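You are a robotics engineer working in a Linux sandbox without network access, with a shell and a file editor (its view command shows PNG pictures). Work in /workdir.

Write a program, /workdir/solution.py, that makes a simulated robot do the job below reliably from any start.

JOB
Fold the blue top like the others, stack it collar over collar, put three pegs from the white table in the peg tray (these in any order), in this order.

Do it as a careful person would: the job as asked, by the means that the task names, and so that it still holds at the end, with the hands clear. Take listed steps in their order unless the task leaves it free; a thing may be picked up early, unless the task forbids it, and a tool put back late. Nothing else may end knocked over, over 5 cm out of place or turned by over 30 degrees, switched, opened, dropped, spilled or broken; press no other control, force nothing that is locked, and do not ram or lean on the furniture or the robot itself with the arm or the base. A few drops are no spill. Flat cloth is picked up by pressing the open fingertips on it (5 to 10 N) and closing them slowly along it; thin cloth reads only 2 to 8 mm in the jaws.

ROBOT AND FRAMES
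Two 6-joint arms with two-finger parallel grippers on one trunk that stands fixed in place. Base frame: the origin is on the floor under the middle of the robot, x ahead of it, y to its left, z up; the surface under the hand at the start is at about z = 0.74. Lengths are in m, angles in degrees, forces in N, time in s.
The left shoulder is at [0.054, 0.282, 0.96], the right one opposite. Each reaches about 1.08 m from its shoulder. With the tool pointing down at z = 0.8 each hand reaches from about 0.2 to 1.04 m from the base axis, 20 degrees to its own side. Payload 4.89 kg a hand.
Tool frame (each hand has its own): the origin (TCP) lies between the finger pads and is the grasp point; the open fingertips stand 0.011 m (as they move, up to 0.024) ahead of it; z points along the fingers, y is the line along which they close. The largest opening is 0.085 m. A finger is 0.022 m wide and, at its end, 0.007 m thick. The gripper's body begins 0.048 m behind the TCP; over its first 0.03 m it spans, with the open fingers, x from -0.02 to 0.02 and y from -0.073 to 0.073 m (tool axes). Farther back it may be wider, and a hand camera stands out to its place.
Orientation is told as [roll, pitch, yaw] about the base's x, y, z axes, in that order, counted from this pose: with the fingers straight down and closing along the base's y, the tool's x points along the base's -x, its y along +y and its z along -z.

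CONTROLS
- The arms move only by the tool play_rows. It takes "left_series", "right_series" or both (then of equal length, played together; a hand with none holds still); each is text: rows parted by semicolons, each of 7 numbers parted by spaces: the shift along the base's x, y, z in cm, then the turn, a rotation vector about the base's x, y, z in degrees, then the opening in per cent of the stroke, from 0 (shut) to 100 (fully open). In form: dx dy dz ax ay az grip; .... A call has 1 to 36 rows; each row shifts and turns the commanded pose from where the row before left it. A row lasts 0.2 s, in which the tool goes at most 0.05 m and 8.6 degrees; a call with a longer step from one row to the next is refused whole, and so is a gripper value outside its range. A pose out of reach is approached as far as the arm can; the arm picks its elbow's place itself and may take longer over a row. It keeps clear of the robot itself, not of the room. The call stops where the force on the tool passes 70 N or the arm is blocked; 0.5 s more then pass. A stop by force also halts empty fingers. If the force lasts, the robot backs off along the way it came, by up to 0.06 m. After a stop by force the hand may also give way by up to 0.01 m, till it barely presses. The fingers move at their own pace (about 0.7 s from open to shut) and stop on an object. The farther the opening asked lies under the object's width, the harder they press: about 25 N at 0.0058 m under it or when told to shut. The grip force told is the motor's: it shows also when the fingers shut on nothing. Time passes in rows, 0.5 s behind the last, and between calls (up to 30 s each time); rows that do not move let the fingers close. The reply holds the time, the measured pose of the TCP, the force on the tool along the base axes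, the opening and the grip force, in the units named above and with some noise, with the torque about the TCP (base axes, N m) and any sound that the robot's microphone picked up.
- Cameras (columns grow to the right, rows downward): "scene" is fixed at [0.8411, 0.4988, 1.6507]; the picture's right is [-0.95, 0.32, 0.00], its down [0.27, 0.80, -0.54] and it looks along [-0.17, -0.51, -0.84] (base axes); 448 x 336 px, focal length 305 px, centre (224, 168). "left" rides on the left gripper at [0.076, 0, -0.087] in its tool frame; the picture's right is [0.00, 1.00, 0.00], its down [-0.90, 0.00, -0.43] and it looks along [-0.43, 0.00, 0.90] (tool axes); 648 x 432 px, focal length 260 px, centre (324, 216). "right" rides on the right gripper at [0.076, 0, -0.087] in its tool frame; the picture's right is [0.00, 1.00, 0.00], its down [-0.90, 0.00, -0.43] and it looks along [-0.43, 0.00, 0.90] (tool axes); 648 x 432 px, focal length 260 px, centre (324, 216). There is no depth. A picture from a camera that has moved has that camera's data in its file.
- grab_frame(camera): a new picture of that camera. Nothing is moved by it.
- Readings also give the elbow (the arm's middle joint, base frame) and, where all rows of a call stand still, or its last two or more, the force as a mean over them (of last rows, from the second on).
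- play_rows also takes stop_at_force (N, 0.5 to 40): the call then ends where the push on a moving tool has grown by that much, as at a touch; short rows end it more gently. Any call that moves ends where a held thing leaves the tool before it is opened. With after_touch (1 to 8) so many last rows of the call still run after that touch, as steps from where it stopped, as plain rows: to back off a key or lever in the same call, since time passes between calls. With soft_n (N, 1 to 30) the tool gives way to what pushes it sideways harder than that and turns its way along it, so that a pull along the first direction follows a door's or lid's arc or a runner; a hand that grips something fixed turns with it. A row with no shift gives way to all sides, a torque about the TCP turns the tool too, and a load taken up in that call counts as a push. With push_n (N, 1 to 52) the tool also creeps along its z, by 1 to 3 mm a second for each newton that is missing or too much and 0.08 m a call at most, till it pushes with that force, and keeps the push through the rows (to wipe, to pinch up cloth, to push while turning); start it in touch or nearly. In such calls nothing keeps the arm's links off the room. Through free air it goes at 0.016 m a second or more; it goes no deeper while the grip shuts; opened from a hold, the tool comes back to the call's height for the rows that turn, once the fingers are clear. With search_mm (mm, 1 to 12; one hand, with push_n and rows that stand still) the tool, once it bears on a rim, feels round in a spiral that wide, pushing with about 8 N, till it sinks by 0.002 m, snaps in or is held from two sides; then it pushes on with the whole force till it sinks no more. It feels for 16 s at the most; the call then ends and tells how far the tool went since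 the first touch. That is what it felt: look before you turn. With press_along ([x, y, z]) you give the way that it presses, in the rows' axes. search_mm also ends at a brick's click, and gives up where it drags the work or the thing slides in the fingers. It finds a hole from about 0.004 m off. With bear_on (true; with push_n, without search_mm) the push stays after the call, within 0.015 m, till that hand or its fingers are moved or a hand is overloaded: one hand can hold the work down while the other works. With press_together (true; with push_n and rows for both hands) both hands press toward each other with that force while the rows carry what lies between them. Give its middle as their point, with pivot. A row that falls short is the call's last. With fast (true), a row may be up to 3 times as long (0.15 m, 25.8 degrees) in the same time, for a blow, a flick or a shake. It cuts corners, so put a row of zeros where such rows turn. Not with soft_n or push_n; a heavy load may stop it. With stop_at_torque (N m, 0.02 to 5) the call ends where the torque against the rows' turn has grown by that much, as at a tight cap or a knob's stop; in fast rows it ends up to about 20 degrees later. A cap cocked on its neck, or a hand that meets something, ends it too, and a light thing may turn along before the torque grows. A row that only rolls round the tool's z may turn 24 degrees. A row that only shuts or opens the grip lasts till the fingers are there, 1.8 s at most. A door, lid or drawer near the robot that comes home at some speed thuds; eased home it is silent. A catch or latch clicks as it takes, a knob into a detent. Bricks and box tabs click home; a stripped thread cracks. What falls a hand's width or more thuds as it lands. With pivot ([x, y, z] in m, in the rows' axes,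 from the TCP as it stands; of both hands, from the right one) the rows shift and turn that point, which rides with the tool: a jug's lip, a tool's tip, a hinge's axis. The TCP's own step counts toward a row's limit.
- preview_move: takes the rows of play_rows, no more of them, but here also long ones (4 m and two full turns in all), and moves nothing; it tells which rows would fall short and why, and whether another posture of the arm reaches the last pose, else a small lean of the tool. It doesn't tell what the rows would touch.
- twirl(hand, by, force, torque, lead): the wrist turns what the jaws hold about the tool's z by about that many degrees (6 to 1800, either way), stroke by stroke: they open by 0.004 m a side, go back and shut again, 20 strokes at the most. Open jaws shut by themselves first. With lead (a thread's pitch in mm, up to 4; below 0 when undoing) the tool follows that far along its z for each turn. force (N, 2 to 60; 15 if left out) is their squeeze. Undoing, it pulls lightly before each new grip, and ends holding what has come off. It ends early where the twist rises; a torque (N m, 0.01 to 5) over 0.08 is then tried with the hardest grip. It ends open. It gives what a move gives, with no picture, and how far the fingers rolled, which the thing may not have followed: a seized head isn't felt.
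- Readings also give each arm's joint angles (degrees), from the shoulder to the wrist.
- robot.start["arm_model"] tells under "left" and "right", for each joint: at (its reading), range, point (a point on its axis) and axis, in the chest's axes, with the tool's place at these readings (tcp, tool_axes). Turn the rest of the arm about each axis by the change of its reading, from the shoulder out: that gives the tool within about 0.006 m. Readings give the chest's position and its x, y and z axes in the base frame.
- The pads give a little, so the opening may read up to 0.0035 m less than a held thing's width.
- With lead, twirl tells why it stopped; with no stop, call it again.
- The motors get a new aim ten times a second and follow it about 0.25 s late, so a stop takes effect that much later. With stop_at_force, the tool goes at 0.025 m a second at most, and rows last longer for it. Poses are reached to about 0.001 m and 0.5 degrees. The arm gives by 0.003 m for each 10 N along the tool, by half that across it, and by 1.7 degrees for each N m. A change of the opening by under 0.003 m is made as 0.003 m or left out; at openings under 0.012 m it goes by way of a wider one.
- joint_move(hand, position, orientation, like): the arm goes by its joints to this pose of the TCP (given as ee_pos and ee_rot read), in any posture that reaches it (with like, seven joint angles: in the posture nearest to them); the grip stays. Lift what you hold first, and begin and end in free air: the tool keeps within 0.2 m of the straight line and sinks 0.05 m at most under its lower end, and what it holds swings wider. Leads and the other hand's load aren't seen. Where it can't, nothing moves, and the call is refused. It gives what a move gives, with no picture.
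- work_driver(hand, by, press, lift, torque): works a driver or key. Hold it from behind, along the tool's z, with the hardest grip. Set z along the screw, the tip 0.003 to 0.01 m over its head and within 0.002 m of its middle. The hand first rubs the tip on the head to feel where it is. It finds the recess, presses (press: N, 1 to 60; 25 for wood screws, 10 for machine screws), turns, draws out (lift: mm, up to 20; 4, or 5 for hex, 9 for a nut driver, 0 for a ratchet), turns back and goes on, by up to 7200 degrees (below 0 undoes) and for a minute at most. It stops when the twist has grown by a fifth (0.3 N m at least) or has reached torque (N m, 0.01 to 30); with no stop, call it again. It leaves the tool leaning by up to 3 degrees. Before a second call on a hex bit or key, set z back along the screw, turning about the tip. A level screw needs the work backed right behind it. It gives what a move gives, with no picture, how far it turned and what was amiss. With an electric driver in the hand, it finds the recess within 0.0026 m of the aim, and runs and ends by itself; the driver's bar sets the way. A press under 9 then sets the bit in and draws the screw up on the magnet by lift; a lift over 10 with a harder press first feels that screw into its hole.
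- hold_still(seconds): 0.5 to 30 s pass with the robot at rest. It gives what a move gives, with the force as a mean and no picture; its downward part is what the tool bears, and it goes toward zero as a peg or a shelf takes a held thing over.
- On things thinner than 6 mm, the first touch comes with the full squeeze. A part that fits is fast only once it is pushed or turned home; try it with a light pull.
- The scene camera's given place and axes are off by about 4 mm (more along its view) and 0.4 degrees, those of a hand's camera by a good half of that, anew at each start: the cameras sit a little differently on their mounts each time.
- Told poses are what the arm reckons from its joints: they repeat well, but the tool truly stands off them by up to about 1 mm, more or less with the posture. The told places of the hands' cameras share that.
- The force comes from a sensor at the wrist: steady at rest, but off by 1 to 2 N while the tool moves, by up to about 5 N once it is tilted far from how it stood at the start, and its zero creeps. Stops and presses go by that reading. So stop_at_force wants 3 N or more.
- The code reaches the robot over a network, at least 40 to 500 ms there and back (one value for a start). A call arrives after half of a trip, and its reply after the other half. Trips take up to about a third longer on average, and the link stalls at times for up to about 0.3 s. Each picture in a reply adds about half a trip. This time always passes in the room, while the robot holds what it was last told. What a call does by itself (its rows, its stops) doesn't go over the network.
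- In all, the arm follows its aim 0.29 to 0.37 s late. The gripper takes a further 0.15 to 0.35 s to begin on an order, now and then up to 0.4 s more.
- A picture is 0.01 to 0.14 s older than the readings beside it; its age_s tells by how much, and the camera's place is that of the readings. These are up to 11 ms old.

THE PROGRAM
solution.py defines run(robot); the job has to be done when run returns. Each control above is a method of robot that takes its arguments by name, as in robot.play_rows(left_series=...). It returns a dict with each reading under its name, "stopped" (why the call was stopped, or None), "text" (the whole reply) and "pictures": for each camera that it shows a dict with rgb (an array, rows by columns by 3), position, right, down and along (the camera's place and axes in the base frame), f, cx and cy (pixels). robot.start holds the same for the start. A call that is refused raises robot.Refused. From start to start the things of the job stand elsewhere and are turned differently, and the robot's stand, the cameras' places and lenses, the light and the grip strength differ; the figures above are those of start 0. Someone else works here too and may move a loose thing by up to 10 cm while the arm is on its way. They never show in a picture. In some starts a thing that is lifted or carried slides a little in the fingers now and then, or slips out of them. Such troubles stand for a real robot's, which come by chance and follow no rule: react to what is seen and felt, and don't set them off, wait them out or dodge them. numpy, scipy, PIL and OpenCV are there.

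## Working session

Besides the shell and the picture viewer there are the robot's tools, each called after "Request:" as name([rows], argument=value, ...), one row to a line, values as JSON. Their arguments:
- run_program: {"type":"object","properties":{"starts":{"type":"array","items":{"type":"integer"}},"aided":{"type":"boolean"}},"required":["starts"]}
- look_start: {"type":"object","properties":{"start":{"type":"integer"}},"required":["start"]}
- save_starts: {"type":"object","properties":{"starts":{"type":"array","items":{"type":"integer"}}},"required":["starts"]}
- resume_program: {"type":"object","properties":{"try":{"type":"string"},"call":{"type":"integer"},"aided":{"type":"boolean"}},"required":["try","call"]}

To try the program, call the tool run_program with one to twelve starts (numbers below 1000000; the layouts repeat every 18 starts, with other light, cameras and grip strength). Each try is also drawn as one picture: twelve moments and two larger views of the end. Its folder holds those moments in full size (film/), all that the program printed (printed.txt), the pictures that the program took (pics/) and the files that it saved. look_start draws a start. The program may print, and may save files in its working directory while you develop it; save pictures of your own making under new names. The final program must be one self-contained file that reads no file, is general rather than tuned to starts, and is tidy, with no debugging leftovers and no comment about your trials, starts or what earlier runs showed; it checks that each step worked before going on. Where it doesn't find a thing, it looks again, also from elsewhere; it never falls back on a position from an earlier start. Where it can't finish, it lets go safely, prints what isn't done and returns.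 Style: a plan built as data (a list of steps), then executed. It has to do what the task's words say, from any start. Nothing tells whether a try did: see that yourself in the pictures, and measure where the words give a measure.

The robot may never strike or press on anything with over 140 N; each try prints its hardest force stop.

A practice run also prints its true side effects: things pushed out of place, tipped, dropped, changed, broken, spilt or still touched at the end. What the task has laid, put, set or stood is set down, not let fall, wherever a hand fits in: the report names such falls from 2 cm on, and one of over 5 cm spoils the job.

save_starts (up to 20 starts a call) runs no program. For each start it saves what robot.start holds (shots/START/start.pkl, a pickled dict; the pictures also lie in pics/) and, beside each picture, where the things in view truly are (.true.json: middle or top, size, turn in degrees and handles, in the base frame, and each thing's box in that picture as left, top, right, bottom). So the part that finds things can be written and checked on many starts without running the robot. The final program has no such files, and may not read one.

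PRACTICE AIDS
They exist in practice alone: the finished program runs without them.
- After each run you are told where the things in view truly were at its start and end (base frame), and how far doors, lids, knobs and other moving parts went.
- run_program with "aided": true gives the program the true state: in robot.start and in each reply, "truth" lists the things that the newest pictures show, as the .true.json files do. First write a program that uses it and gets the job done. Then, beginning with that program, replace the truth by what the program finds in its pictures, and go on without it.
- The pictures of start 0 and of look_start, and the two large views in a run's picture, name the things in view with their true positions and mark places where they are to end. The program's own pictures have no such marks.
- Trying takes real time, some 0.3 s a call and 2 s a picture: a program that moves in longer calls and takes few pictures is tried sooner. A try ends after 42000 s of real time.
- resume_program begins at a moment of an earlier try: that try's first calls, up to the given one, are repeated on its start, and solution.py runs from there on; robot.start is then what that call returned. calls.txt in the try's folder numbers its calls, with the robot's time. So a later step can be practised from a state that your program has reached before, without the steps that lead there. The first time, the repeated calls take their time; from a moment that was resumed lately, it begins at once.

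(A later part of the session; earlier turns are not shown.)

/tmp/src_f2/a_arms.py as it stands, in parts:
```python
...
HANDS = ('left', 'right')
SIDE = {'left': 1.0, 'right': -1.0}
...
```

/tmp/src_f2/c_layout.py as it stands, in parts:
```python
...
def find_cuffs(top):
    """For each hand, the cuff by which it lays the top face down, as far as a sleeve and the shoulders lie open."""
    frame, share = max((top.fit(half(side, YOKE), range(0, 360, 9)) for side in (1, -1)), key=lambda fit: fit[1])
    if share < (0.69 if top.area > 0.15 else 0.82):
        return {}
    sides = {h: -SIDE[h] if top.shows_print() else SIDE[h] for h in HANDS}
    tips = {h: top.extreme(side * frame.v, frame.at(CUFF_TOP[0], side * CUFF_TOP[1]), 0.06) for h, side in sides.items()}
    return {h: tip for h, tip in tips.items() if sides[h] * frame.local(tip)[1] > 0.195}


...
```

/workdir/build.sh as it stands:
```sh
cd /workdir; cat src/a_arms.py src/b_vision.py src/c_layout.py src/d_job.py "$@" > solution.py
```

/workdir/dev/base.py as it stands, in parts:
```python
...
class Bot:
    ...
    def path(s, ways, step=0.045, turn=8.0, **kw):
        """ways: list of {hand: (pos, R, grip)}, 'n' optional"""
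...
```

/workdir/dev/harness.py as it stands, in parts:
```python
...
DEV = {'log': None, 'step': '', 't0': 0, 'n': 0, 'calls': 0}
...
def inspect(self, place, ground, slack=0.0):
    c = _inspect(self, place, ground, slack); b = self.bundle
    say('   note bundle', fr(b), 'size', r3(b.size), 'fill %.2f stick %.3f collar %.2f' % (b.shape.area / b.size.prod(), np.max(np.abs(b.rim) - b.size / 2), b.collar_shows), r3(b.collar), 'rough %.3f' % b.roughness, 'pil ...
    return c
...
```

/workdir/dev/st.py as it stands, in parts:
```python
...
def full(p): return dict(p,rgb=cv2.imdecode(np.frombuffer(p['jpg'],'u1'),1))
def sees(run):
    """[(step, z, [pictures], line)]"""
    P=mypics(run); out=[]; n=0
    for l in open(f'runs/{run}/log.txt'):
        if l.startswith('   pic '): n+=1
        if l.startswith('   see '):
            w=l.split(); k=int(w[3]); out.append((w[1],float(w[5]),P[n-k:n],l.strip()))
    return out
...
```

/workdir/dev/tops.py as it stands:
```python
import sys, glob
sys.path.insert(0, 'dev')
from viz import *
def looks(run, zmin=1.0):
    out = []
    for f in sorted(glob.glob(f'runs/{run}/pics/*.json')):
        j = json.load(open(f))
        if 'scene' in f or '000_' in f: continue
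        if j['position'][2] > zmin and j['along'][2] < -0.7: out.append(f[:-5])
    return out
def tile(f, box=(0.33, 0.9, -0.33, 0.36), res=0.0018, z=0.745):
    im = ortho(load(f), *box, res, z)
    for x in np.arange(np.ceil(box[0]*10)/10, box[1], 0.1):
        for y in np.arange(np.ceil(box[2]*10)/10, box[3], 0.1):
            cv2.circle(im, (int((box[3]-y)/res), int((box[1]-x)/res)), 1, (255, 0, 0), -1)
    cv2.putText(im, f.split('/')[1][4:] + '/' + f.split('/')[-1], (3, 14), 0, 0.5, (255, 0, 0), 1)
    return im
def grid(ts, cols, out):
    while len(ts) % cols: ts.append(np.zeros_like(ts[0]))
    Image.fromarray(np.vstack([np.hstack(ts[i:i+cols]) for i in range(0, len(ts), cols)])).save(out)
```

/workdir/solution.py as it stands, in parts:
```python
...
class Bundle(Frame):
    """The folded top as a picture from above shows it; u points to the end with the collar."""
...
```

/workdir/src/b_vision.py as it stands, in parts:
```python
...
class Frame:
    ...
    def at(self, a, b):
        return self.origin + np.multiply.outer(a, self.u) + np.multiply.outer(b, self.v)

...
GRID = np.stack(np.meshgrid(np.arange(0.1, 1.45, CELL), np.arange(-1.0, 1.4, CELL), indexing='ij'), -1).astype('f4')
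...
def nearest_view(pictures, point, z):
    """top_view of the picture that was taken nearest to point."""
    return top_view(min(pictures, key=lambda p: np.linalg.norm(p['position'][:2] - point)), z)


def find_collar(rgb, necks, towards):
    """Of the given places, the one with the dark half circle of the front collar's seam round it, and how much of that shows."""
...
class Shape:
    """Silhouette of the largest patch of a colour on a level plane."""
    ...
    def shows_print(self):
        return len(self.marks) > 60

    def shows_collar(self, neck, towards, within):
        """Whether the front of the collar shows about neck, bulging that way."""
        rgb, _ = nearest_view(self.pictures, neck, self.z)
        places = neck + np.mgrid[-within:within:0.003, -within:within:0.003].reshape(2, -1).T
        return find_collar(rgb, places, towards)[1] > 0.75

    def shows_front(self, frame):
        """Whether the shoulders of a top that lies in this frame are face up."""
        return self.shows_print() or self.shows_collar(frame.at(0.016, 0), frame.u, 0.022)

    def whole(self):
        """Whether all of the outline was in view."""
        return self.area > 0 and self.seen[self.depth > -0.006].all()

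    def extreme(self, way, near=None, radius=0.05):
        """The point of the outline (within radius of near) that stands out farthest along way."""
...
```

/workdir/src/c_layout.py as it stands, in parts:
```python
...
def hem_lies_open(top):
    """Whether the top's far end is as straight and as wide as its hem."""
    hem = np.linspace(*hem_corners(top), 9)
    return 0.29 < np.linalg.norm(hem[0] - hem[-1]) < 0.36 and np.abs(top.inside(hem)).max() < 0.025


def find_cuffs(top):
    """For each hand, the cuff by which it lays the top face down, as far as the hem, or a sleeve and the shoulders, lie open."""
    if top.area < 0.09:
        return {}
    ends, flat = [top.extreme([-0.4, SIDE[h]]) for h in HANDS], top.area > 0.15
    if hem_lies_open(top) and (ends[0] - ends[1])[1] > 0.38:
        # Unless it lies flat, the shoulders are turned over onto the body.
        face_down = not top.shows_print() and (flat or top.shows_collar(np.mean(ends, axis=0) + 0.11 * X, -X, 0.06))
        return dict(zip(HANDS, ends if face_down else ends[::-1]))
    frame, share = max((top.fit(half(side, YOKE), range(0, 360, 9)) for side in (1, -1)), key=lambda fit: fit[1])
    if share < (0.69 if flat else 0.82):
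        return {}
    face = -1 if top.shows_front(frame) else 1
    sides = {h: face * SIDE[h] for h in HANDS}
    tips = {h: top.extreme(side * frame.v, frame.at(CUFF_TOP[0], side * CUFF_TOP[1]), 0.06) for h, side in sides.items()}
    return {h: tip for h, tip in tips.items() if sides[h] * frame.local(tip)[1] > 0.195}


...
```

```bash
cd /workdir; python3 - <<'E'
def sub(path, old, new):
    s=open(path).read(); assert s.count(old)==1,(path,old[:60],s.count(old)); open(path,'w').write(s.replace(old,new))
V,L,J='src/b_vision.py','src/c_layout.py','src/d_job.py'
s=open(V).read(); a=s.index('    def shows_collar'); b=s.index('    def whole(self)')
s=s[:a]+'''    def shows_front(self, frame):
        """Whether a top that lies in this frame shows its print or the front of its collar."""
        rgb, _ = nearest_view(self.pictures, frame.origin, self.z)
        necks = frame.at(*np.mgrid[-0.006:0.034:0.003, -0.024:0.025:0.003].reshape(2, -1))
        return self.shows_print() or find_collar(rgb, necks, frame.u)[1] > 0.75

'''+s[b:]
open(V,'w').write(s)
s=open(L).read(); a=s.index('    ends, flat = ['); b=s.index('    frame, share = max(')
s=s[:a]+'''    ends = [top.extreme([-0.4, SIDE[h]]) for h in HANDS]
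    if hem_lies_open(top) and (ends[0] - ends[1])[1] > 0.38:
        chest = np.linalg.norm(GRID - np.mean(ends, axis=0) - 0.04 * X, axis=-1) < 0.08     # here the print may touch the outline
        face_up = top.shows_print() or Shape(top.pictures, yellow, top.z, chest).area > 0.0002
        return dict(zip(HANDS, ends[::-1] if face_up else ends))
'''+s[b:]
s=s.replace("(0.69 if flat else 0.82)","(0.69 if top.area > 0.15 else 0.82)")
open(L,'w').write(s)
E
sh build.sh; time python3 dev/fc2.py; cat dev/m2.py dev/mk.py dev/mk2.py dev/fake.py | head -150
```

```text
Counter({('take_sleeves', 2, False): 89, ('lay_by_sleeves', 2, False): 70, ('lay_by_hem', 2, False): 46, ('take_cuffs', 2, False): 41, ('take_sleeves', 0, False): 26, ('take_cuffs', 0, False): 14, ('take_sleeves', 1, False): 6, ('take_sleeves', 2, True): 5, ('lay_by_sleeves', 2, True): 3, ('lay_by_sleeves', 0, False): 3, ('lay_by_hem', 2, True): 3, ('lay_by_sleeves', 1, False): 1, ('take_cuffs', 1, False): 1, ('take_cuffs', 2, True): 1})
lay_by_sleeves marks [0, 0, 0, 0, 0, 0, 0, 0]
[]
"""Offline driver: table things drawn from the truth, pegs and boxes follow the hands."""
import sys, os, importlib; sys.path.insert(0,'/workdir/dev'); sys.path.insert(0,'/workdir')
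from mock import *; from truth import truth; import solution as S
TAB=[(.60,.69),(.35,.74),(.2,1.09),(.25,.94),(.3,1.14),(.55,.84),(.2,1.09),(.2,1.09),(.3,.99),(.35,1.04),(.25,1.09),(.6,.79),(.35,1.04),(.35,1.14),(.65,.84),(.3,1.19),(.4,.9),(.55,.84)]
class M2(Mock):
    def __init__(s,i):
        super().__init__(i,None); T=truth(i); F=lambda t,d=0:S.Frame(t['centre'][:2],t['yaw']+d)
        s.e,s.end=TAB[i]; s.pegs=[F(t,90) for t in T['peg']]; s.pegs=[p for k,p in enumerate(s.pegs) if all(np.linalg.norm(p.origin-q.origin)>0.01 for q in s.pegs[:k])]
        s.tray=F(T['peg tray'][0] if 'peg tray' in T else T['pot'][0] if 0 else dict(centre={6:(.37,-.28),7:(.35,-.34),8:(.4,-.42),11:(.74,-.53)}[i],yaw=20)); s.basket=F(T['wash basket'][0]) if 'wash basket' in T else S.Frame(S.BASKETS[i],8); s.pile=F(T['folded pyjama top'][0],90) if 'folded pyjama top' in T else S.Frame(S.PILES[i],0); s.held={}; s.start.pop('truth'); s.s.pop('truth',None)
    def play_rows(s,**kw):
        hs=[h for h in base.SIDE if h+'_series' in kw]; P={h:s.P[h] for h in hs}
        for h in hs:
            p,R=P[h]
            for r in np.array([[float(x) for x in r.split()] for r in kw[h+'_series'].split(';')]):
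                q=p+r[:3]/100; R=Rot.from_rotvec(r[3:6],degrees=True).as_matrix()@R; tip=q+0.024*R[:,2]; w=r[6]*0.00085; yaw=S.angle(R[:,1]); p=q
                if h in s.held:
                    f,loc,d,ww=s.held[h]; f.__init__(S.Frame(tip[:2],yaw).at(*loc),yaw+d)
                    if w>ww: del s.held[h]
                elif w<0.012 and tip[2]<0.79:
                    for f,size,ww in [(g,(0,0),0.019) for g in s.pegs]+[(s.tray,S.TRAY_SIZE,0.004),(s.basket,S.BASKET_SIZE,0.005)]:
                        if w<ww and abs(f.outside(tip[:2],size))<0.015 and (ww>0.01 or tip[2]>0.755): s.held[h]=(f,S.Frame(tip[:2],yaw).local(f.origin),f.turn-yaw,ww); break
                if h=='left' and (tip[1]>s.end+0.11-0.07): print('   WALL',tip.round(3))
        r=super().play_rows(**kw)
        for h in hs:
            if h in s.held: s.s[h+'_grip_width']=s.held[h][3]
            elif s.s[h+'_grip_width']<=0.003 and 'fake_shape' in dir(S): s.s[h+'_grip_width']=0.0
        return dict(s.s)
    def grab_frame(s,camera):
        pic=dict(s.start['pictures'][camera]); p,R=s.P[camera]; pic.update(position=p+R@[0.076,0,-0.087],right=R[:,1],down=R@[-0.903,0,-0.43],along=R@[-0.43,0,0.903])
        im=np.full((432,648,3),120,'u1'); box=lambda f,size:f.at(*S.rectangle(size).T)
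        L=[(box(S.Frame([s.e+.36,s.end-.75],0),S.TABLE_SIZE),.74,(200,200,200)),(box(s.basket,S.BASKET_SIZE),.795,(235,235,235)),(box(s.basket,S.BASKET_SIZE-.014),.795,(180,180,180)),(box(s.basket,(.2,.16)),.78,(70,140,200)),
           (box(s.pile,S.PILE_SIZE-.016),.775,(200,180,50)),(box(S.Frame(s.pile.at(.07,0),s.pile.turn),(.006,.08)),.781,(140,126,35)),(box(s.tray,S.TRAY_SIZE),.778,(50,130,65))]+[(box(g,(.076,.02)),.751,(210,120,50)) for g in s.pegs]
        for poly,z,col in L:
            u,v,d=base.project(pic,np.c_[poly,np.full(len(poly),z)])
            if d.min()>0.02: cv2.fillPoly(im,[np.int32(np.c_[u,v]*8-4)],col,cv2.LINE_AA,3)
            elif z==.74:
                X=S.GRID[::3,::3][S.cells_of(poly)[::3,::3]]; u,v,d=base.project(pic,np.c_[X,np.full(len(X),z)]); k=(d>0.05)&(abs(u)<3000)&(abs(v)<3000); cv2.fillPoly(im,[cv2.convexHull(np.int32(np.c_[u,v][k]*8-4))],col,cv2.LINE_AA,3)
        pic['rgb']=im; return dict(s.s,pictures={camera:pic})
os.makedirs('/tmp/mk',exist_ok=True)
for i in map(int,sys.argv[1:]):
    os.makedirs(f'/tmp/mk/{i}',exist_ok=True); os.chdir(f'/tmp/mk/{i}')
    m=M2(i); import builtins; keep=builtins.print
    import mock; mock.print=lambda *a: keep('   ',S.DEV['step'],*a); print=mock.print
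    S.run(m); txt=open('log.txt').read().splitlines(); keep(i,'t',round(m.s['t']),'pics',S.DEV['n'])
    for l in txt:
        if l.startswith(('FAILED','LAYOUT')) or (l.startswith('DONE') and not l.split(None,2)[2].startswith(('None','(['))): keep('  ',l)
    if 'Trace' in '\n'.join(txt): t='\n'.join(txt); keep(t[t.index('Trace'):][:1500])

def after(job, name, complaint):
    if name == 'square_up' and DEV['passes'] == 0 or name == 'check_fold' and DEV['passes'] == 1:
        DEV['passes'] += 1
        return 'forced'
    return complaint
TIME_TO_IMPROVE = 5000

_fake = Worker.cloth
def fake2(self, pictures, z=TABLE + 0.005):
    if DEV['step'] == 'take_cuffs' or DEV['step'] == 'put_back':
        DEV['q'] = DEV.get('q', -1) + 1; W = WHOLE; x, y = max(self.edge + 0.015, 0.35), self.line.origin[1]; k = DEV['q'] % 4
        f = Frame([x + 0.27, y + 0.228 - 0.088], 219) if k % 2 else Frame([x + 0.27, y - 0.228 + 0.088], -219)
        t = fake_shape(f.at(*W[W[:, 1] * (1 if k % 2 else -1) > -0.25].T).clip([x - 0.02, -9], 9))
        if k in (0, 3): t.marks = np.tile(f.at(0.17, 0.0), (200, 1))
        return t
    if DEV['step'] == 'take_corner' and len(pictures) == 2: return fake_shape(self.line.at(*WHOLE.T))
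    return _fake(self, pictures, z)
Worker.cloth = fake2
CLOTH_STEPS.append('take_cuffs')
_fc = find_cuffs
def find_cuffs(top):
    c = _fc(top)
    if DEV['step'] == 'take_cuffs': print('cuffs', DEV['q'], {h: r3(p) for h, p in c.items()})
    if DEV['step'] == 'take_cuffs' and DEV['q'] == 5: c.pop('left', 0)
    if DEV['step'] == 'take_cuffs' and DEV['q'] == 6: c = {}
    return c
def after(job, name, complaint):
    if name == 'take_cuffs': print('by', job.by_cuff)
    if name == 'lay_by_sleeves' and DEV.get('q', 0) < 6: return 'forced'
    if name == 'square_up' and DEV['passes'] == 0:
        DEV['passes'] += 1
        return 'forced'
    return complaint

# ---- dry run: the cloth stays in the basket, its pictures are made up
DEV['keep'] = False
def fake_shape(poly):
    global colour_map
    keep = colour_map
    colour_map = lambda *a: (cells_of(poly).astype(float), np.ones(GRID.shape[:2], bool))
    try: return Shape([], blue, TABLE)
    finally: colour_map = keep
def fake_cloth(self, pictures, z=TABLE + 0.005):
    s, (x, y), A = DEV['step'], self.lane(), self.arms; W = WHOLE.copy(); B = rectangle((0.228, 0.21))
    if s == 'take_corner' and self.stacked:
        t = fake_shape(self.pile.at(*B.T)); t.marks = np.tile(self.pile.at(0.0, 0.0), (200, 1)); return t
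    if s == 'take_corner' and z > TABLE + 0.03: return _cloth(self, pictures, z)
    if s == 'take_corner' and len(pictures) == 2:
        t = fake_shape(self.bundle.at(*B.T)); t.marks = np.tile(self.bundle.at(0.0, 0.0), (200, 1)); return t
    if s == 'take_corner': P = np.array([[0, -0.06], [0.07, 0.05], [0.06, 0.2], [-0.1, 0.2], [-0.06, 0.03]]) + [x, y]
    elif s == 'take_opposite_corner':
        h = A.xy('right'); P = np.array([[0.01, 0.38], [0.08, 0.3], [0.08, 0.03], [-0.02, 0.03], [-0.02, 0.23], [-0.08, 0.31]]) + h
    elif s == 'take_sleeves': P = Frame(A.xy('left') + [0.27, -0.088], 219).at(*W[W[:, 1] > -0.1].T)
    elif s == 'lay_by_sleeves': P = Frame(self.line.at(-0.05, 0), 0).at(*(W * [0.85, 0.96]).T)
    elif s == 'lay_by_hem': P = self.place.at(*W.T)
    elif s == 'fold_hems':
        W[:, 1] = np.clip(W[:, 1], -np.interp(W[:, 0], [0.2, 0.22, 0.48], [0.3, 0.17, 0.1]), np.interp(W[:, 0], [0.2, 0.22, 0.48], [0.3, 0.17, 0.1])); P = self.frame.at(*W.T)
    elif s == 'fold_sleeves': DEV['tk'] = 0; W[:, 1] = np.clip(W[:, 1], -0.11, 0.112); P = self.frame.at(*W.T)
    elif s == 'tuck_sides': DEV['tk'] += 1; W[:, 1] = np.clip(W[:, 1], -0.11 if DEV['tk'] < 2 else -0.1, 0.102); P = self.frame.at(*W.T)
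    elif s == 'draw_onto_table': W[:, 1] = np.clip(W[:, 1], -0.1, 0.102); P = self.frame.at(*(W + [0.065, 0]).T)
    elif s == 'check_fold': P = self.bundle.at(*B.T)
    elif s == 'square_up':
        DEV['k'] = DEV.get('k', 0) + 1; P = self.pile.at(*(B + [(0.04, 0), (0, -0.03), (0, 0), (-0.028, 0), (0, 0.03), (0, 0)][(DEV['k'] - 1) % 6]).T)
    return fake_shape(P)
_holds = Worker.holds
def fake_holds(self, hand):
    return self.arms.aim[hand][6] < 0.012 if DEV['step'] in CLOTH_STEPS else _holds(self, hand)
def fake_move(self, ways, **kw):
    if DEV['step'] == 'take_corner' and 'left' in ways and len(ways['left']) == 7:
        for to in ways['left']:
            if to.z is not None and TABLE + 0.01 < to.z < TABLE + 0.032: to.z += 0.1
    return move(self, ways, **kw)
Worker.cloth, Worker.holds, Arms.move = fake_cloth, fake_holds, fake_move
Bundle.find_collar = lambda self, grey: (np.array([0.095, 0.0]), 0.9)
Bundle.fault = lambda self, slack: None
Shape.shows_print = lambda self: len(self.marks) > 60 or DEV['step'] == 'take_sleeves'
CLOTH_STEPS = 'take_corner take_opposite_corner take_sleeves lay_by_sleeves lay_by_hem fold_hems fold_sleeves tuck_sides fold_in_half check_fold stack square_up'.split()
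real	2m21.146s
user	4m24.117s
sys	0m8.531s
```

View /tmp/a.png

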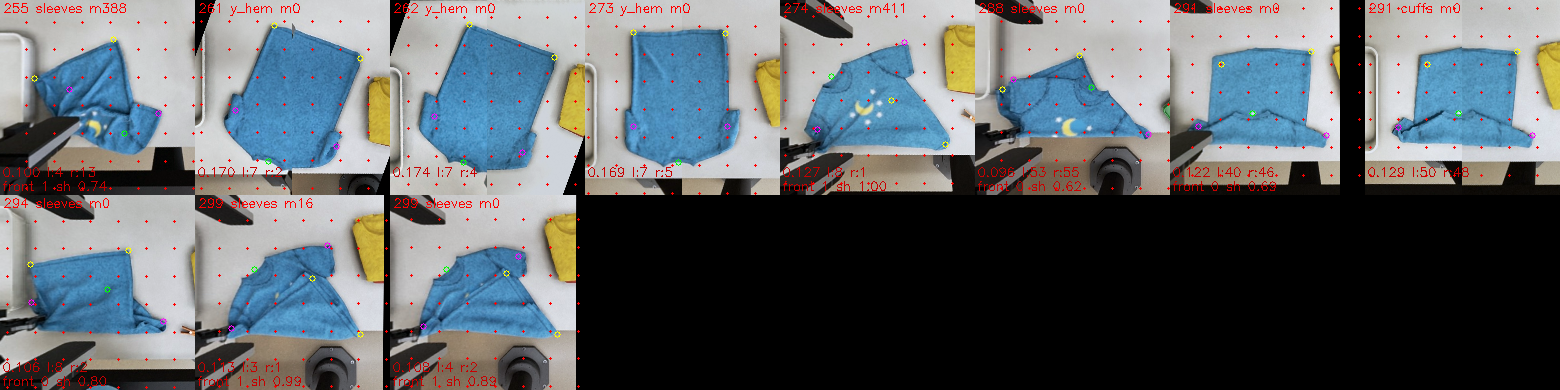

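```bash
cd /workdir; python3 - <<'E'
s=open('dev/fake.py').read()
s=s.replace("Bundle.find_collar = lambda self, grey: (np.array([0.095, 0.0]), 0.9)\n","""find_collar = lambda rgb, necks, towards: (necks.mean(0) - 0.01 * towards, 0.9)
Shape.shows_front = lambda self, frame: self.shows_print()
_init = Shape.__init__
def init(self, pictures, colour, z, within=True):
    _init(self, pictures, colour, z, within)
    if DEV['step'] == 'take_sleeves' and pictures:
        DEV['dg'] = DEV.get('dg', 0) + 1; self.area = 0.0 if DEV['dg'] == 2 else 0.1
Shape.__init__ = init
""")
open('dev/fake.py','w').write(s)
E
cp -r src /tmp/src_f3
sh build.sh dev/harness.py dev/fake.py dev/mk.py dev/mk2.py; (timeout 560 python3 dev/m2.py 0 7 > /tmp/m_a.txt 2>&1 &  timeout 560 python3 dev/m2.py 14 16 > /tmp/m_b.txt 2>&1; wait); sh build.sh; cat /tmp/m_a.txt /tmp/m_b.txt | cut -c1-220
```

```text
by ()
Beginning the top anew: forced.
cuffs 0 {'left': [0.954, 0.154], 'right': [0.678, -0.248]}
by ('left', 'right')
Beginning the top anew: forced.
cuffs 1 {'left': [0.954, -0.154], 'right': [0.678, 0.248]}
by ('right',)
Beginning the top anew: too little of the top came to lie on the table.
cuffs 2 {'left': [0.678, -0.248], 'right': [0.954, 0.154]}
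by ('left',)
Beginning the top anew: forced.
cuffs 3 {'left': [0.678, 0.248], 'right': [0.954, -0.154]}
by ('left', 'right')
Beginning the top anew: forced.
cuffs 4 {'left': [0.954, 0.154], 'right': [0.678, -0.248]}
by ('left',)
Beginning the top anew: forced.
cuffs 5 {'left': [0.954, -0.154], 'right': [0.678, 0.248]}
by ('right',)
Beginning the top anew: forced.
cuffs 6 {'left': [0.678, -0.248], 'right': [0.954, 0.154]}
by ()
Beginning the top anew: forced.
by ()
0 t 873 pics 109
   LAYOUT 0 [] edge [0.6, 0.69] pile ([0.88, -0.52], -0.0) tray ([0.789, -0.216], 38.3) place ([0.61, -0.0], 0.0) line ([0.63, 0.0], 0.0) spot [ 0.67799997 -0.34999999]
   FAILED take_sleeves too little of the top came to lie on the table
by ()
Beginning the top anew: forced.
by ()
7 t 557 pics 68
   LAYOUT 7 [] edge [0.2, 1.09] pile ([0.516, -0.089], -8.0) tray ([0.35, -0.34], 19.6) place ([0.36, 0.361], -10.0) line ([0.35, 0.324], 0.0) spot None
by ()
Beginning the top anew: forced.
cuffs 0 {'left': [1.004, 0.248], 'right': [0.728, -0.154]}
by ('left', 'right')
Beginning the top anew: forced.
cuffs 1 {'left': [1.004, -0.06], 'right': [0.728, 0.342]}
by ('right',)
Beginning the top anew: too little of the top came to lie on the table.
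cuffs 2 {'left': [0.728, -0.154], 'right': [1.004, 0.248]}
by ('left',)
Beginning the top anew: forced.
cuffs 3 {'left': [0.728, 0.342], 'right': [1.004, -0.06]}
by ('left', 'right')
Beginning the top anew: forced.
cuffs 4 {'left': [1.004, 0.248], 'right': [0.728, -0.154]}
by ('left',)
Beginning the top anew: forced.
cuffs 5 {'left': [1.004, -0.06], 'right': [0.728, 0.342]}
by ('right',)
Beginning the top anew: forced.
cuffs 6 {'left': [0.728, -0.154], 'right': [1.004, 0.248]}
by ()
Beginning the top anew: forced.
by ()
14 t 857 pics 109
   LAYOUT 14 [] edge [0.65, 0.84] pile ([0.973, -0.248], 8.0) tray ([0.739, -0.497], -74.0) place ([0.59, 0.082], 0.0) line ([0.68, 0.094], 0.0) spot None
   FAILED take_sleeves too little of the top came to lie on the table
by ()
Beginning the top anew: forced.
by ()
16 t 542 pics 68
   LAYOUT 16 [] edge [0.4, 0.9] pile ([0.744, -0.254], 7.0) tray ([0.782, -0.466], 14.1) place ([0.42, 0.116], -5.0) line ([0.43, 0.084], 0.0) spot None
```

```bash
cd /workdir; cat > dev/bc.py <<'E'
import sys,glob; sys.path.insert(0,'/workdir/dev')
from st import *
n=0
for r in ('019_start270','019_start274','019_start283','019_start320'):
    notes=[l for l in open(f'runs/{r}/log.txt') if 'note bundle' in l]
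    L=[x for x in sees(r) if x[0] in('check_fold','square_up')]
    for (t,z,p,l),note in zip(L,notes):
        Ps=[{k:(np.array(v) if k=='position' else v) for k,v in full(q).items()} for q in p]
        b=S.Bundle(Ps[0],S.Shape(Ps,S.blue,z),z+0.005,S.X)
        print(r,t,'%.2f'%b.collar_shows,b.collar.round(3),'%.3f'%b.roughness,'| was',note[note.index('collar'):note.index('pile')])
E
python3 dev/bc.py; sh build.sh; python3 -c "import solution; print(len(solution.PLAN))"; grep -nE "open\(|pickle|DEV|truth" solution.py; awk 'length>150' solution.py | wc -l; python3 - <<'E'
import ast,re
s=open('/workdir/solution.py').read(); t=ast.parse(s)
names=[n.name for n in ast.walk(t) if isinstance(n,(ast.FunctionDef,ast.ClassDef))]+[x.id for n in t.body if isinstance(n,ast.Assign) for tt in n.targets for x in ast.walk(tt) if isinstance(x,ast.Name)]
print([n for n in names if len(re.findall(r'\b'+n+r'\b',s))<2])
E
sed -n '/def share_out_table/,/def finger_room/p' solution.py | sed -n '20,75p'
```

```text
019_start270 check_fold 0.59 [0.124 0.001] 0.033 | was collar 0.58 [0.121, -0.002] rough 0.033 
019_start270 square_up 0.94 [0.115 0.004] 0.024 | was collar 0.94 [0.109, 0.001] rough 0.024 
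019_start274 check_fold 0.89 [ 0.079 -0.008] 0.025 | was collar 0.89 [0.079, -0.008] rough 0.025 
019_start274 square_up 0.94 [ 0.103 -0.005] 0.019 | was collar 0.94 [0.103, -0.005] rough 0.019 
019_start283 check_fold 0.96 [ 0.091 -0.008] 0.032 | was collar 0.96 [0.091, -0.008] rough 0.032 
019_start283 square_up 0.92 [ 0.106 -0.002] 0.023 | was collar 0.94 [0.106, -0.002] rough 0.024 
019_start320 check_fold 0.66 [0.1   0.007] 0.032 | was collar 0.68 [0.1, 0.01] rough 0.032 
019_start320 square_up 0.70 [0.1  0.04] 0.021 | was collar 0.74 [0.103, 0.028] rough 0.022 
019_start320 check_fold 0.79 [ 0.103 -0.011] 0.029 | was collar 0.83 [0.103, -0.011] rough 0.030 
019_start320 square_up 0.86 [ 0.106 -0.008] 0.022 | was collar 0.85 [0.106, -0.008] rough 0.022 
20
627:def hem_lies_open(top):
638:    if hem_lies_open(top) and (ends[0] - ends[1])[1] > 0.38:
1279:        return None if self.top.area > 0.112 and hem_lies_open(self.top) else 'the hem does not lie open'
0
['run']
        """The pegs that are not in the tray, each with the height of what it lies on."""
        from_pile, top = self.pile.outside(GRID, PILE_SIZE), PILE_TOP + 0.02 * self.stacked
        on_table = footprint(self.table, TABLE_SIZE - 0.02) & ~footprint(self.tray, TRAY_SIZE + 0.01) & (from_pile > 0.015)
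        return ([Peg(peg, TABLE) for peg in find_pegs(pictures, TABLE, on_table)]
                + [Peg(peg, top) for peg in find_pegs(pictures, top, from_pile < -0.022, least=0.7)])

    def scan_for_pegs(self, wanted):
        """Looks over the table, from further places while fewer loose pegs than wanted show."""
        pictures = []
        for shift, apart in ((0.05, 0.6), (0.4, 0.45), (-0.15, 0.45)):
            y = min(self.pile.origin[1] + shift, self.end - 0.45)
            pictures += self.overlook(Frame((np.clip(self.edge + 0.2, 0.48, 0.75), max(y, -0.3)), 0), 0, apart)
            self.tray.see(pictures)
            pegs = self.loose_pegs(pictures)
            if len(pegs) >= wanted:
                break
        return pegs

    def take_peg(self, peg, destination):
        """Picks up the peg with the hand that reaches both it and the destination best. Returns that hand."""
        hand = min(HANDS, key=lambda h: max(0.86, *distance(h, [peg.origin, destination])) + 0.001 * SIDE[h])
        pegs = self.loose_pegs([self.peer(hand, peg.origin, peg.ground + 0.19, destination)])
        if not pegs:
            raise Failed('the peg is no longer where it was')
        peg = min(pegs, key=lambda p: np.linalg.norm(p.origin - peg.origin) + 0.1 * (self.finger_room(p, pegs) < 0.002))
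        opening = 0.045 if self.finger_room(peg, pegs) > 0.012 else 0.034
        self.go({hand: [To(peg.origin, peg.ground + 0.06, jaw_yaw(peg.v, heading(hand, peg.origin)), jaws=opening), To(z=peg.ground + 0.028)]})
        self.arms.move({hand: [To(z=peg.ground + 0.0045)]}, stop_at_force=8)
        if self.arms.z(hand) < peg.ground + 0.012:
            self.go({hand: [To(z=self.arms.z(hand) + 0.0005, jaws=0.008, rows=4)]})
        if not 0.012 < self.arms.width(hand) < 0.03:
            self.go({hand: [To(jaws=opening, rows=2), To(z=0.9)]})
            raise Failed('the fingers missed the peg')
        return hand

    def finger_room(self, peg, pegs):
```

Request:
run_program(starts=[381,382,383,384,385,386,387,388,389,390,391,392])

```text
start 381: the program ran to its end; ended at 393 s after 154 calls; force stops 0; side effects: none; picture: runs/022_start381/film.png
truly, at the start (base frame, m): blue pyjama top middle [0.483, 0.48, 0.771], its own corners (two of the hem, then the upper outer ends) [[0.413, 0.386, 0.746], [0.523, 0.462, 0.746], [0.492, 0.471, 0.75], [0.387, 0.455, 0.745]], the middle of its top edge [0.509, 0.543, 0.748], 21% lying open; peg middle [0.358, 0.174, 0.748], turned 46.0 degrees; pot top [0.333, -0.322, 0.744], turned 81.0 degrees; peg middle [0.501, 0.058, 0.748], turned -64.0 degrees; peg middle [0.328, -0.486, 0.748], turned 47.0 degrees; folded pyjama top middle [0.569, -0.218, 0.771], turned -77.0 degrees; folded pyjama top middle [0.572, -0.219, 0.75], turned -80.0 degrees; wash basket middle [0.483, 0.479, 0.767], turned -10.0 degrees; peg tray middle [0.333, -0.322, 0.76], turned 81.0 degrees
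truly, at the end (base frame, m): blue pyjama top middle [0.549, -0.218, 0.795], its own corners (two of the hem, then the upper outer ends) [[0.656, -0.196, 0.808], [0.686, -0.236, 0.792], [0.525, -0.246, 0.787], [0.513, -0.183, 0.791]], the middle of its top edge [0.65, -0.219, 0.799], 28% lying open; peg middle [0.327, -0.352, 0.752], turned 77.0 degrees; pot top [0.333, -0.322, 0.744], turned 81.0 degrees; peg middle [0.331, -0.323, 0.752], turned -99.0 degrees; peg middle [0.338, -0.293, 0.752], turned 82.0 degrees; folded pyjama top middle [0.569, -0.218, 0.771], turned -77.0 degrees; folded pyjama top middle [0.572, -0.219, 0.75], turned -80.0 degrees; peg tray middle [0.333, -0.322, 0.76], turned 81.0 degrees; wash basket middle [0.481, 0.478, 0.767], turned -9.0 degrees

start 382: the program ran to its end; ended at 521 s after 202 calls; force stops 0; side effects: none; picture: runs/022_start382/film.png
truly, at the start (base frame, m): blue pyjama top middle [0.589, 0.789, 0.771], its own corners (two of the hem, then the upper outer ends) [[0.556, 0.677, 0.746], [0.633, 0.787, 0.746], [0.601, 0.784, 0.75], [0.508, 0.732, 0.745]], the middle of its top edge [0.591, 0.858, 0.748], 21% lying open; peg middle [0.363, -0.054, 0.748], turned -60.0 degrees; pot top [0.503, -0.197, 0.744], turned -33.0 degrees; peg middle [0.494, 0.336, 0.748], turned -97.0 degrees; peg middle [0.475, 0.239, 0.748], turned 147.0 degrees; folded pyjama top middle [0.647, 0.028, 0.771], turned -91.0 degrees; folded pyjama top middle [0.644, 0.019, 0.75], turned -94.0 degrees; peg tray middle [0.503, -0.197, 0.76], turned -33.0 degrees; wash basket middle [0.589, 0.789, 0.767], turned 10.0 degrees
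truly, at the end (base frame, m): blue pyjama top middle [0.657, 0.034, 0.795], its own corners (two of the hem, then the upper outer ends) [[0.78, 0.051, 0.794], [0.751, 0.023, 0.806], [0.637, 0.007, 0.786], [0.624, 0.031, 0.786]], the middle of its top edge [0.769, 0.025, 0.801], 26% lying open; peg middle [0.477, -0.181, 0.752], turned 149.0 degrees; pot top [0.503, -0.197, 0.744], turned -33.0 degrees; peg middle [0.527, -0.213, 0.752], turned -32.0 degrees; peg middle [0.502, -0.197, 0.752], turned -35.0 degrees; peg tray middle [0.503, -0.197, 0.76], turned -33.0 degrees
Beginning the top anew: the folded top measures 0.247 by 0.201 m.

start 383: the program ran to its end; ended at 397 s after 165 calls; force stops 0; side effects: none; picture: runs/022_start383/film.png
truly, at the start (base frame, m): blue pyjama top middle [0.743, 0.411, 0.771], its own corners (two of the hem, then the upper outer ends) [[0.686, 0.309, 0.746], [0.785, 0.398, 0.746], [0.753, 0.403, 0.75], [0.652, 0.373, 0.745]], the middle of its top edge [0.761, 0.477, 0.748], 22% lying open; peg middle [0.617, -0.015, 0.748], turned -107.0 degrees; pot top [0.752, -0.551, 0.744], turned -118.0 degrees; peg middle [0.607, -0.279, 0.748], turned -89.0 degrees; peg middle [0.721, -0.06, 0.748], turned -121.0 degrees; wash basket middle [0.743, 0.41, 0.767], turned -3.0 degrees; folded pyjama top middle [0.948, -0.205, 0.771], turned -88.0 degrees; peg tray middle [0.752, -0.551, 0.76], turned -118.0 degrees; folded pyjama top middle [0.946, -0.212, 0.75], turned -91.0 degrees
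truly, at the end (base frame, m): blue pyjama top middle [0.931, -0.204, 0.796], its own corners (two of the hem, then the upper outer ends) [[1.036, -0.185, 0.795], [1.041, -0.222, 0.797], [0.891, -0.235, 0.792], [0.909, -0.181, 0.788]], the middle of its top edge [1.035, -0.218, 0.805], 27% lying open; peg middle [0.723, -0.276, 0.748], turned -106.0 degrees; pot top [0.752, -0.551, 0.744], turned -118.0 degrees; peg middle [0.762, -0.528, 0.752], turned -117.0 degrees; peg middle [0.607, -0.279, 0.748], turned -89.0 degrees; wash basket middle [0.745, 0.41, 0.767], turned -2.0 degrees
Not done: put the pegs in the tray (the peg is no longer where it was)

start 384: the program ran to its end; ended at 371 s after 141 calls; force stops 0; side effects: none; picture: runs/022_start384/film.png
truly, at the start (base frame, m): blue pyjama top middle [0.552, 0.636, 0.771], its own corners (two of the hem, then the upper outer ends) [[0.5, 0.531, 0.746], [0.594, 0.626, 0.746], [0.562, 0.629, 0.75], [0.462, 0.593, 0.745]], the middle of its top edge [0.565, 0.703, 0.748], 21% lying open; peg middle [0.449, 0.308, 0.748], turned 75.0 degrees; pot top [0.37, -0.282, 0.744], turned 114.0 degrees; peg middle [0.303, 0.14, 0.748], turned 165.0 degrees; peg middle [0.32, 0.259, 0.748], turned 38.0 degrees; folded pyjama top middle [0.495, 0.033, 0.771], turned -86.0 degrees; folded pyjama top middle [0.495, 0.027, 0.75], turned -89.0 degrees; wash basket middle [0.552, 0.635, 0.767], turned 1.0 degrees
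truly, at the end (base frame, m): blue pyjama top middle [0.465, 0.032, 0.797], its own corners (two of the hem, then the upper outer ends) [[0.594, 0.056, 0.8], [0.574, 0.047, 0.805], [0.466, -0.007, 0.805], [0.43, 0.054, 0.787]], the middle of its top edge [0.572, 0.041, 0.808], 26% lying open; peg middle [0.383, -0.307, 0.752], turned 113.0 degrees; pot top [0.37, -0.283, 0.744], turned 114.0 degrees; peg middle [0.357, -0.251, 0.752], turned 116.0 degrees; peg middle [0.365, -0.281, 0.752], turned 115.0 degrees; peg tray middle [0.37, -0.283, 0.76], turned 114.0 degrees; folded pyjama top middle [0.495, 0.033, 0.771], turned -86.0 degrees; folded pyjama top middle [0.495, 0.027, 0.75], turned -89.0 degrees

start 385: the program ran to its end; ended at 660 s after 228 calls; force stops 0; side effects: none; picture: runs/022_start385/film.png
truly, at the start (base frame, m): blue pyjama top middle [0.502, 0.694, 0.771], its own corners (two of the hem, then the upper outer ends) [[0.426, 0.605, 0.746], [0.541, 0.673, 0.746], [0.511, 0.684, 0.75], [0.405, 0.674, 0.745]], the middle of its top edge [0.531, 0.755, 0.748], 21% lying open; peg middle [0.527, 0.183, 0.748], turned 17.0 degrees; pot top [0.35, -0.341, 0.744], turned -165.0 degrees; peg middle [0.272, 0.159, 0.748], turned 85.0 degrees; peg middle [0.394, 0.252, 0.748], turned -29.0 degrees; wash basket middle [0.502, 0.693, 0.767], turned -14.0 degrees; folded pyjama top middle [0.516, -0.089, 0.771], turned -98.0 degrees; folded pyjama top middle [0.513, -0.104, 0.75], turned -101.0 degrees
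truly, at the end (base frame, m): blue pyjama top middle [0.497, -0.085, 0.795], its own corners (two of the hem, then the upper outer ends) [[0.616, -0.092, 0.792], [0.607, -0.122, 0.797], [0.454, -0.114, 0.794], [0.461, -0.065, 0.792]], the middle of its top edge [0.618, -0.095, 0.801], 26% lying open; peg middle [0.323, -0.347, 0.752], turned 11.0 degrees; pot top [0.35, -0.341, 0.744], turned -165.0 degrees; peg middle [0.38, -0.331, 0.752], turned -165.0 degrees; peg middle [0.354, -0.348, 0.752], turned 14.0 degrees; peg tray middle [0.35, -0.341, 0.76], turned -165.0 degrees; folded pyjama top middle [0.516, -0.089, 0.771], turned -98.0 degrees; folded pyjama top middle [0.513, -0.104, 0.75], turned -101.0 degrees
Beginning the top anew: the collar does not show in the middle.

start 386: the program ran to its end; ended at 417 s after 156 calls; force stops 0; side effects: none; picture: runs/022_start386/film.png
truly, at the start (base frame, m): blue pyjama top middle [0.563, 0.582, 0.771], its own corners (two of the hem, then the upper outer ends) [[0.472, 0.51, 0.746], [0.597, 0.555, 0.746], [0.57, 0.571, 0.75], [0.464, 0.582, 0.745]], the middle of its top edge [0.604, 0.637, 0.748], 21% lying open; peg middle [0.406, -0.255, 0.748], turned -73.0 degrees; pot top [0.401, -0.422, 0.744], turned 173.0 degrees; peg middle [0.41, -0.035, 0.748], turned 9.0 degrees; peg middle [0.595, 0.148, 0.748], turned 114.0 degrees; folded pyjama top middle [0.616, -0.138, 0.771], turned -89.0 degrees; folded pyjama top middle [0.614, -0.146, 0.75], turned -91.0 degrees; wash basket middle [0.563, 0.581, 0.767], turned -25.0 degrees; peg tray middle [0.401, -0.422, 0.76], turned 173.0 degrees
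truly, at the end (base frame, m): blue pyjama top middle [0.598, -0.134, 0.796], its own corners (two of the hem, then the upper outer ends) [[0.718, -0.112, 0.805], [0.709, -0.152, 0.81], [0.571, -0.11, 0.791], [0.576, -0.155, 0.791]], the middle of its top edge [0.694, -0.145, 0.805], 26% lying open; peg middle [0.397, -0.423, 0.752], turned 169.0 degrees; pot top [0.401, -0.422, 0.744], turned 173.0 degrees; peg middle [0.426, -0.428, 0.752], turned -5.0 degrees; peg middle [0.366, -0.422, 0.752], turned 175.0 degrees; peg tray middle [0.401, -0.422, 0.76], turned 173.0 degrees; folded pyjama top middle [0.616, -0.138, 0.771], turned -89.0 degrees; folded pyjama top middle [0.614, -0.146, 0.75], turned -91.0 degrees

start 387: the program ran to its end; ended at 402 s after 160 calls; force stops 0; side effects: none; picture: runs/022_start387/film.png
truly, at the start (base frame, m): blue pyjama top middle [0.712, 0.567, 0.771], its own corners (two of the hem, then the upper outer ends) [[0.661, 0.462, 0.746], [0.754, 0.557, 0.746], [0.722, 0.56, 0.75], [0.622, 0.524, 0.745]], the middle of its top edge [0.725, 0.634, 0.748], 21% lying open; peg middle [0.705, 0.059, 0.748], turned 73.0 degrees; pot top [0.609, -0.334, 0.744], turned -36.0 degrees; peg middle [0.564, 0.212, 0.748], turned 22.0 degrees; peg middle [0.457, 0.118, 0.748], turned -88.0 degrees; folded pyjama top middle [0.57, -0.097, 0.771], turned -95.0 degrees; folded pyjama top middle [0.567, -0.109, 0.75], turned -97.0 degrees; peg tray middle [0.609, -0.334, 0.76], turned -36.0 degrees; wash basket middle [0.712, 0.566, 0.767], turned 1.0 degrees
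truly, at the end (base frame, m): blue pyjama top middle [0.551, -0.09, 0.796], its own corners (two of the hem, then the upper outer ends) [[0.672, -0.074, 0.797], [0.666, -0.127, 0.798], [0.565, -0.086, 0.808], [0.519, -0.062, 0.792]], the middle of its top edge [0.648, -0.112, 0.812], 26% lying open; peg middle [0.634, -0.346, 0.752], turned -34.0 degrees; pot top [0.609, -0.333, 0.744], turned -36.0 degrees; peg middle [0.611, -0.326, 0.752], turned 144.0 degrees; peg middle [0.586, -0.31, 0.752], turned 147.0 degrees; peg tray middle [0.609, -0.333, 0.76], turned -36.0 degrees; folded pyjama top middle [0.57, -0.097, 0.771], turned -95.0 degrees; folded pyjama top middle [0.567, -0.109, 0.75], turned -97.0 degrees

start 388: the program ran to its end; ended at 329 s after 134 calls; force stops 0; side effects: none; picture: runs/022_start388/film.png
truly, at the start (base frame, m): blue pyjama top middle [0.546, 0.681, 0.771], its own corners (two of the hem, then the upper outer ends) [[0.54, 0.564, 0.746], [0.588, 0.688, 0.746], [0.558, 0.678, 0.75], [0.481, 0.606, 0.745]], the middle of its top edge [0.531, 0.747, 0.748], 21% lying open; peg middle [0.464, -0.298, 0.748], turned -100.0 degrees; pot top [0.333, -0.184, 0.744], turned -94.0 degrees; peg middle [0.302, 0.211, 0.748], turned 176.0 degrees; peg middle [0.339, 0.018, 0.748], turned -69.0 degrees; folded pyjama top middle [0.588, 0.047, 0.771], turned -107.0 degrees; folded pyjama top middle [0.584, 0.039, 0.75], turned -110.0 degrees; wash basket middle [0.546, 0.68, 0.767], turned 24.0 degrees; peg tray middle [0.333, -0.184, 0.76], turned -94.0 degrees
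truly, at the end (base frame, m): blue pyjama top middle [0.568, 0.046, 0.795], its own corners (two of the hem, then the upper outer ends) [[0.678, 0.023, 0.798], [0.669, 0.004, 0.803], [0.554, 0.02, 0.786], [0.539, 0.12, 0.788]], the middle of its top edge [0.665, 0.003, 0.807], 26% lying open; peg middle [0.336, -0.154, 0.752], turned 88.0 degrees; pot top [0.333, -0.184, 0.744], turned -94.0 degrees; peg middle [0.33, -0.213, 0.752], turned -91.0 degrees; peg middle [0.331, -0.182, 0.752], turned -92.0 degrees; peg tray middle [0.333, -0.184, 0.76], turned -94.0 degrees; folded pyjama top middle [0.588, 0.047, 0.771], turned -107.0 degrees; folded pyjama top middle [0.584, 0.039, 0.75], turned -110.0 degrees

start 389: the program ran to its end; ended at 437 s after 160 calls; force stops 0; side effects: none; picture: runs/022_start389/film.png
truly, at the start (base frame, m): blue pyjama top middle [0.814, 0.394, 0.771], its own corners (two of the hem, then the upper outer ends) [[0.741, 0.303, 0.746], [0.853, 0.376, 0.746], [0.823, 0.385, 0.75], [0.718, 0.372, 0.745]], the middle of its top edge [0.841, 0.457, 0.748], 21% lying open; peg middle [0.908, -0.103, 0.748], turned 92.0 degrees; pot top [0.74, -0.529, 0.744], turned -50.0 degrees; peg middle [0.703, -0.193, 0.748], turned -171.0 degrees; peg middle [0.765, -0.001, 0.748], turned -163.0 degrees
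truly, at the end (base frame, m): blue pyjama top middle [0.867, -0.302, 0.796], its own corners (two of the hem, then the upper outer ends) [[0.99, -0.285, 0.801], [0.981, -0.308, 0.803], [0.853, -0.329, 0.788], [0.835, -0.268, 0.786]], the middle of its top edge [0.964, -0.307, 0.809], 26% lying open; peg middle [0.744, -0.524, 0.752], turned -51.0 degrees; pot top [0.74, -0.529, 0.744], turned -50.0 degrees; peg middle [0.763, -0.547, 0.752], turned -47.0 degrees; peg middle [0.72, -0.504, 0.752], turned 133.0 degrees

start 390: the program ran to its end; ended at 380 s after 149 calls; force stops 0; side effects: none; picture: runs/022_start390/film.png
truly, at the start (base frame, m): blue pyjama top middle [0.615, 0.742, 0.771], its own corners (two of the hem, then the upper outer ends) [[0.529, 0.663, 0.746], [0.651, 0.717, 0.746], [0.622, 0.731, 0.75], [0.516, 0.735, 0.745]], the middle of its top edge [0.652, 0.799, 0.748], 22% lying open; peg middle [0.502, 0.231, 0.748], turned 109.0 degrees; pot top [0.454, -0.046, 0.744], turned -122.0 degrees; peg middle [0.489, -0.172, 0.748], turned 99.0 degrees; peg middle [0.47, 0.118, 0.748], turned 168.0 degrees; peg tray middle [0.454, -0.046, 0.76], turned -122.0 degrees; folded pyjama top middle [0.718, -0.057, 0.771], turned -103.0 degrees; folded pyjama top middle [0.714, -0.069, 0.75], turned -105.0 degrees; wash basket middle [0.615, 0.741, 0.767], turned -21.0 degrees
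truly, at the end (base frame, m): blue pyjama top middle [0.705, -0.043, 0.796], its own corners (two of the hem, then the upper outer ends) [[0.837, -0.026, 0.807], [0.807, -0.074, 0.8], [0.705, -0.01, 0.786], [0.691, 0.004, 0.795]], the middle of its top edge [0.805, -0.071, 0.815], 26% lying open; peg middle [0.471, -0.017, 0.752], turned 56.0 degrees; pot top [0.455, -0.045, 0.744], turned -122.0 degrees; peg middle [0.456, -0.041, 0.752], turned 64.0 degrees; peg middle [0.438, -0.066, 0.752], turned 55.0 degrees; peg tray middle [0.455, -0.045, 0.76], turned -122.0 degrees

start 391: the program ran to its end; ended at 390 s after 150 calls; force stops 0; side effects: none; picture: runs/022_start391/film.png
truly, at the start (base frame, m): blue pyjama top middle [0.669, 0.686, 0.771], its own corners (two of the hem, then the upper outer ends) [[0.658, 0.57, 0.746], [0.712, 0.692, 0.746], [0.681, 0.684, 0.75], [0.6, 0.615, 0.745]], the middle of its top edge [0.657, 0.754, 0.748], 21% lying open; peg middle [0.43, 0.381, 0.748], turned 39.0 degrees; pot top [0.521, -0.231, 0.744], turned -65.0 degrees; peg middle [0.666, 0.375, 0.748], turned 20.0 degrees; peg middle [0.582, 0.387, 0.748], turned 20.0 degrees; folded pyjama top middle [0.692, 0.007, 0.771], turned -107.0 degrees; folded pyjama top middle [0.687, -0.002, 0.75], turned -109.0 degrees; wash basket middle [0.669, 0.686, 0.767], turned 22.0 degrees; peg tray middle [0.521, -0.231, 0.76], turned -65.0 degrees
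truly, at the end (base frame, m): blue pyjama top middle [0.683, 0.01, 0.795], its own corners (two of the hem, then the upper outer ends) [[0.791, -0.005, 0.79], [0.79, -0.049, 0.791], [0.638, -0.027, 0.789], [0.668, 0.054, 0.787]], the middle of its top edge [0.793, -0.015, 0.792], 28% lying open; peg middle [0.52, -0.231, 0.752], turned 115.0 degrees; pot top [0.521, -0.231, 0.744], turned -65.0 degrees; peg middle [0.504, -0.205, 0.752], turned -67.0 degrees; peg middle [0.534, -0.258, 0.752], turned 113.0 degrees; peg tray middle [0.521, -0.231, 0.76], turned -65.0 degrees

start 392: the program ran to its end; ended at 357 s after 147 calls; force stops 0; side effects: none; picture: runs/022_start392/film.png
truly, at the start (base frame, m): blue pyjama top middle [0.98, 0.384, 0.771], its own corners (two of the hem, then the upper outer ends) [[0.901, 0.298, 0.746], [1.017, 0.363, 0.746], [0.988, 0.375, 0.75], [0.882, 0.368, 0.745]], the middle of its top edge [1.011, 0.445, 0.748], 21% lying open; peg middle [0.713, -0.041, 0.748], turned 119.0 degrees; pot top [0.739, -0.497, 0.744], turned -74.0 degrees; peg middle [0.872, -0.043, 0.748], turned -69.0 degrees; peg middle [0.717, -0.367, 0.748], turned 134.0 degrees; peg tray middle [0.739, -0.497, 0.76], turned -74.0 degrees; folded pyjama top middle [0.972, -0.248, 0.771], turned -82.0 degrees
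truly, at the end (base frame, m): blue pyjama top middle [0.945, -0.252, 0.795], its own corners (two of the hem, then the upper outer ends) [[1.061, -0.234, 0.806], [1.046, -0.263, 0.799], [0.927, -0.247, 0.79], [0.932, -0.29, 0.786]], the middle of its top edge [1.05, -0.255, 0.805], 26% lying open; peg middle [0.737, -0.494, 0.752], turned 105.0 degrees; pot top [0.739, -0.497, 0.744], turned -74.0 degrees; peg middle [0.729, -0.465, 0.752], turned -78.0 degrees; peg middle [0.743, -0.523, 0.752], turned 102.0 degrees
```

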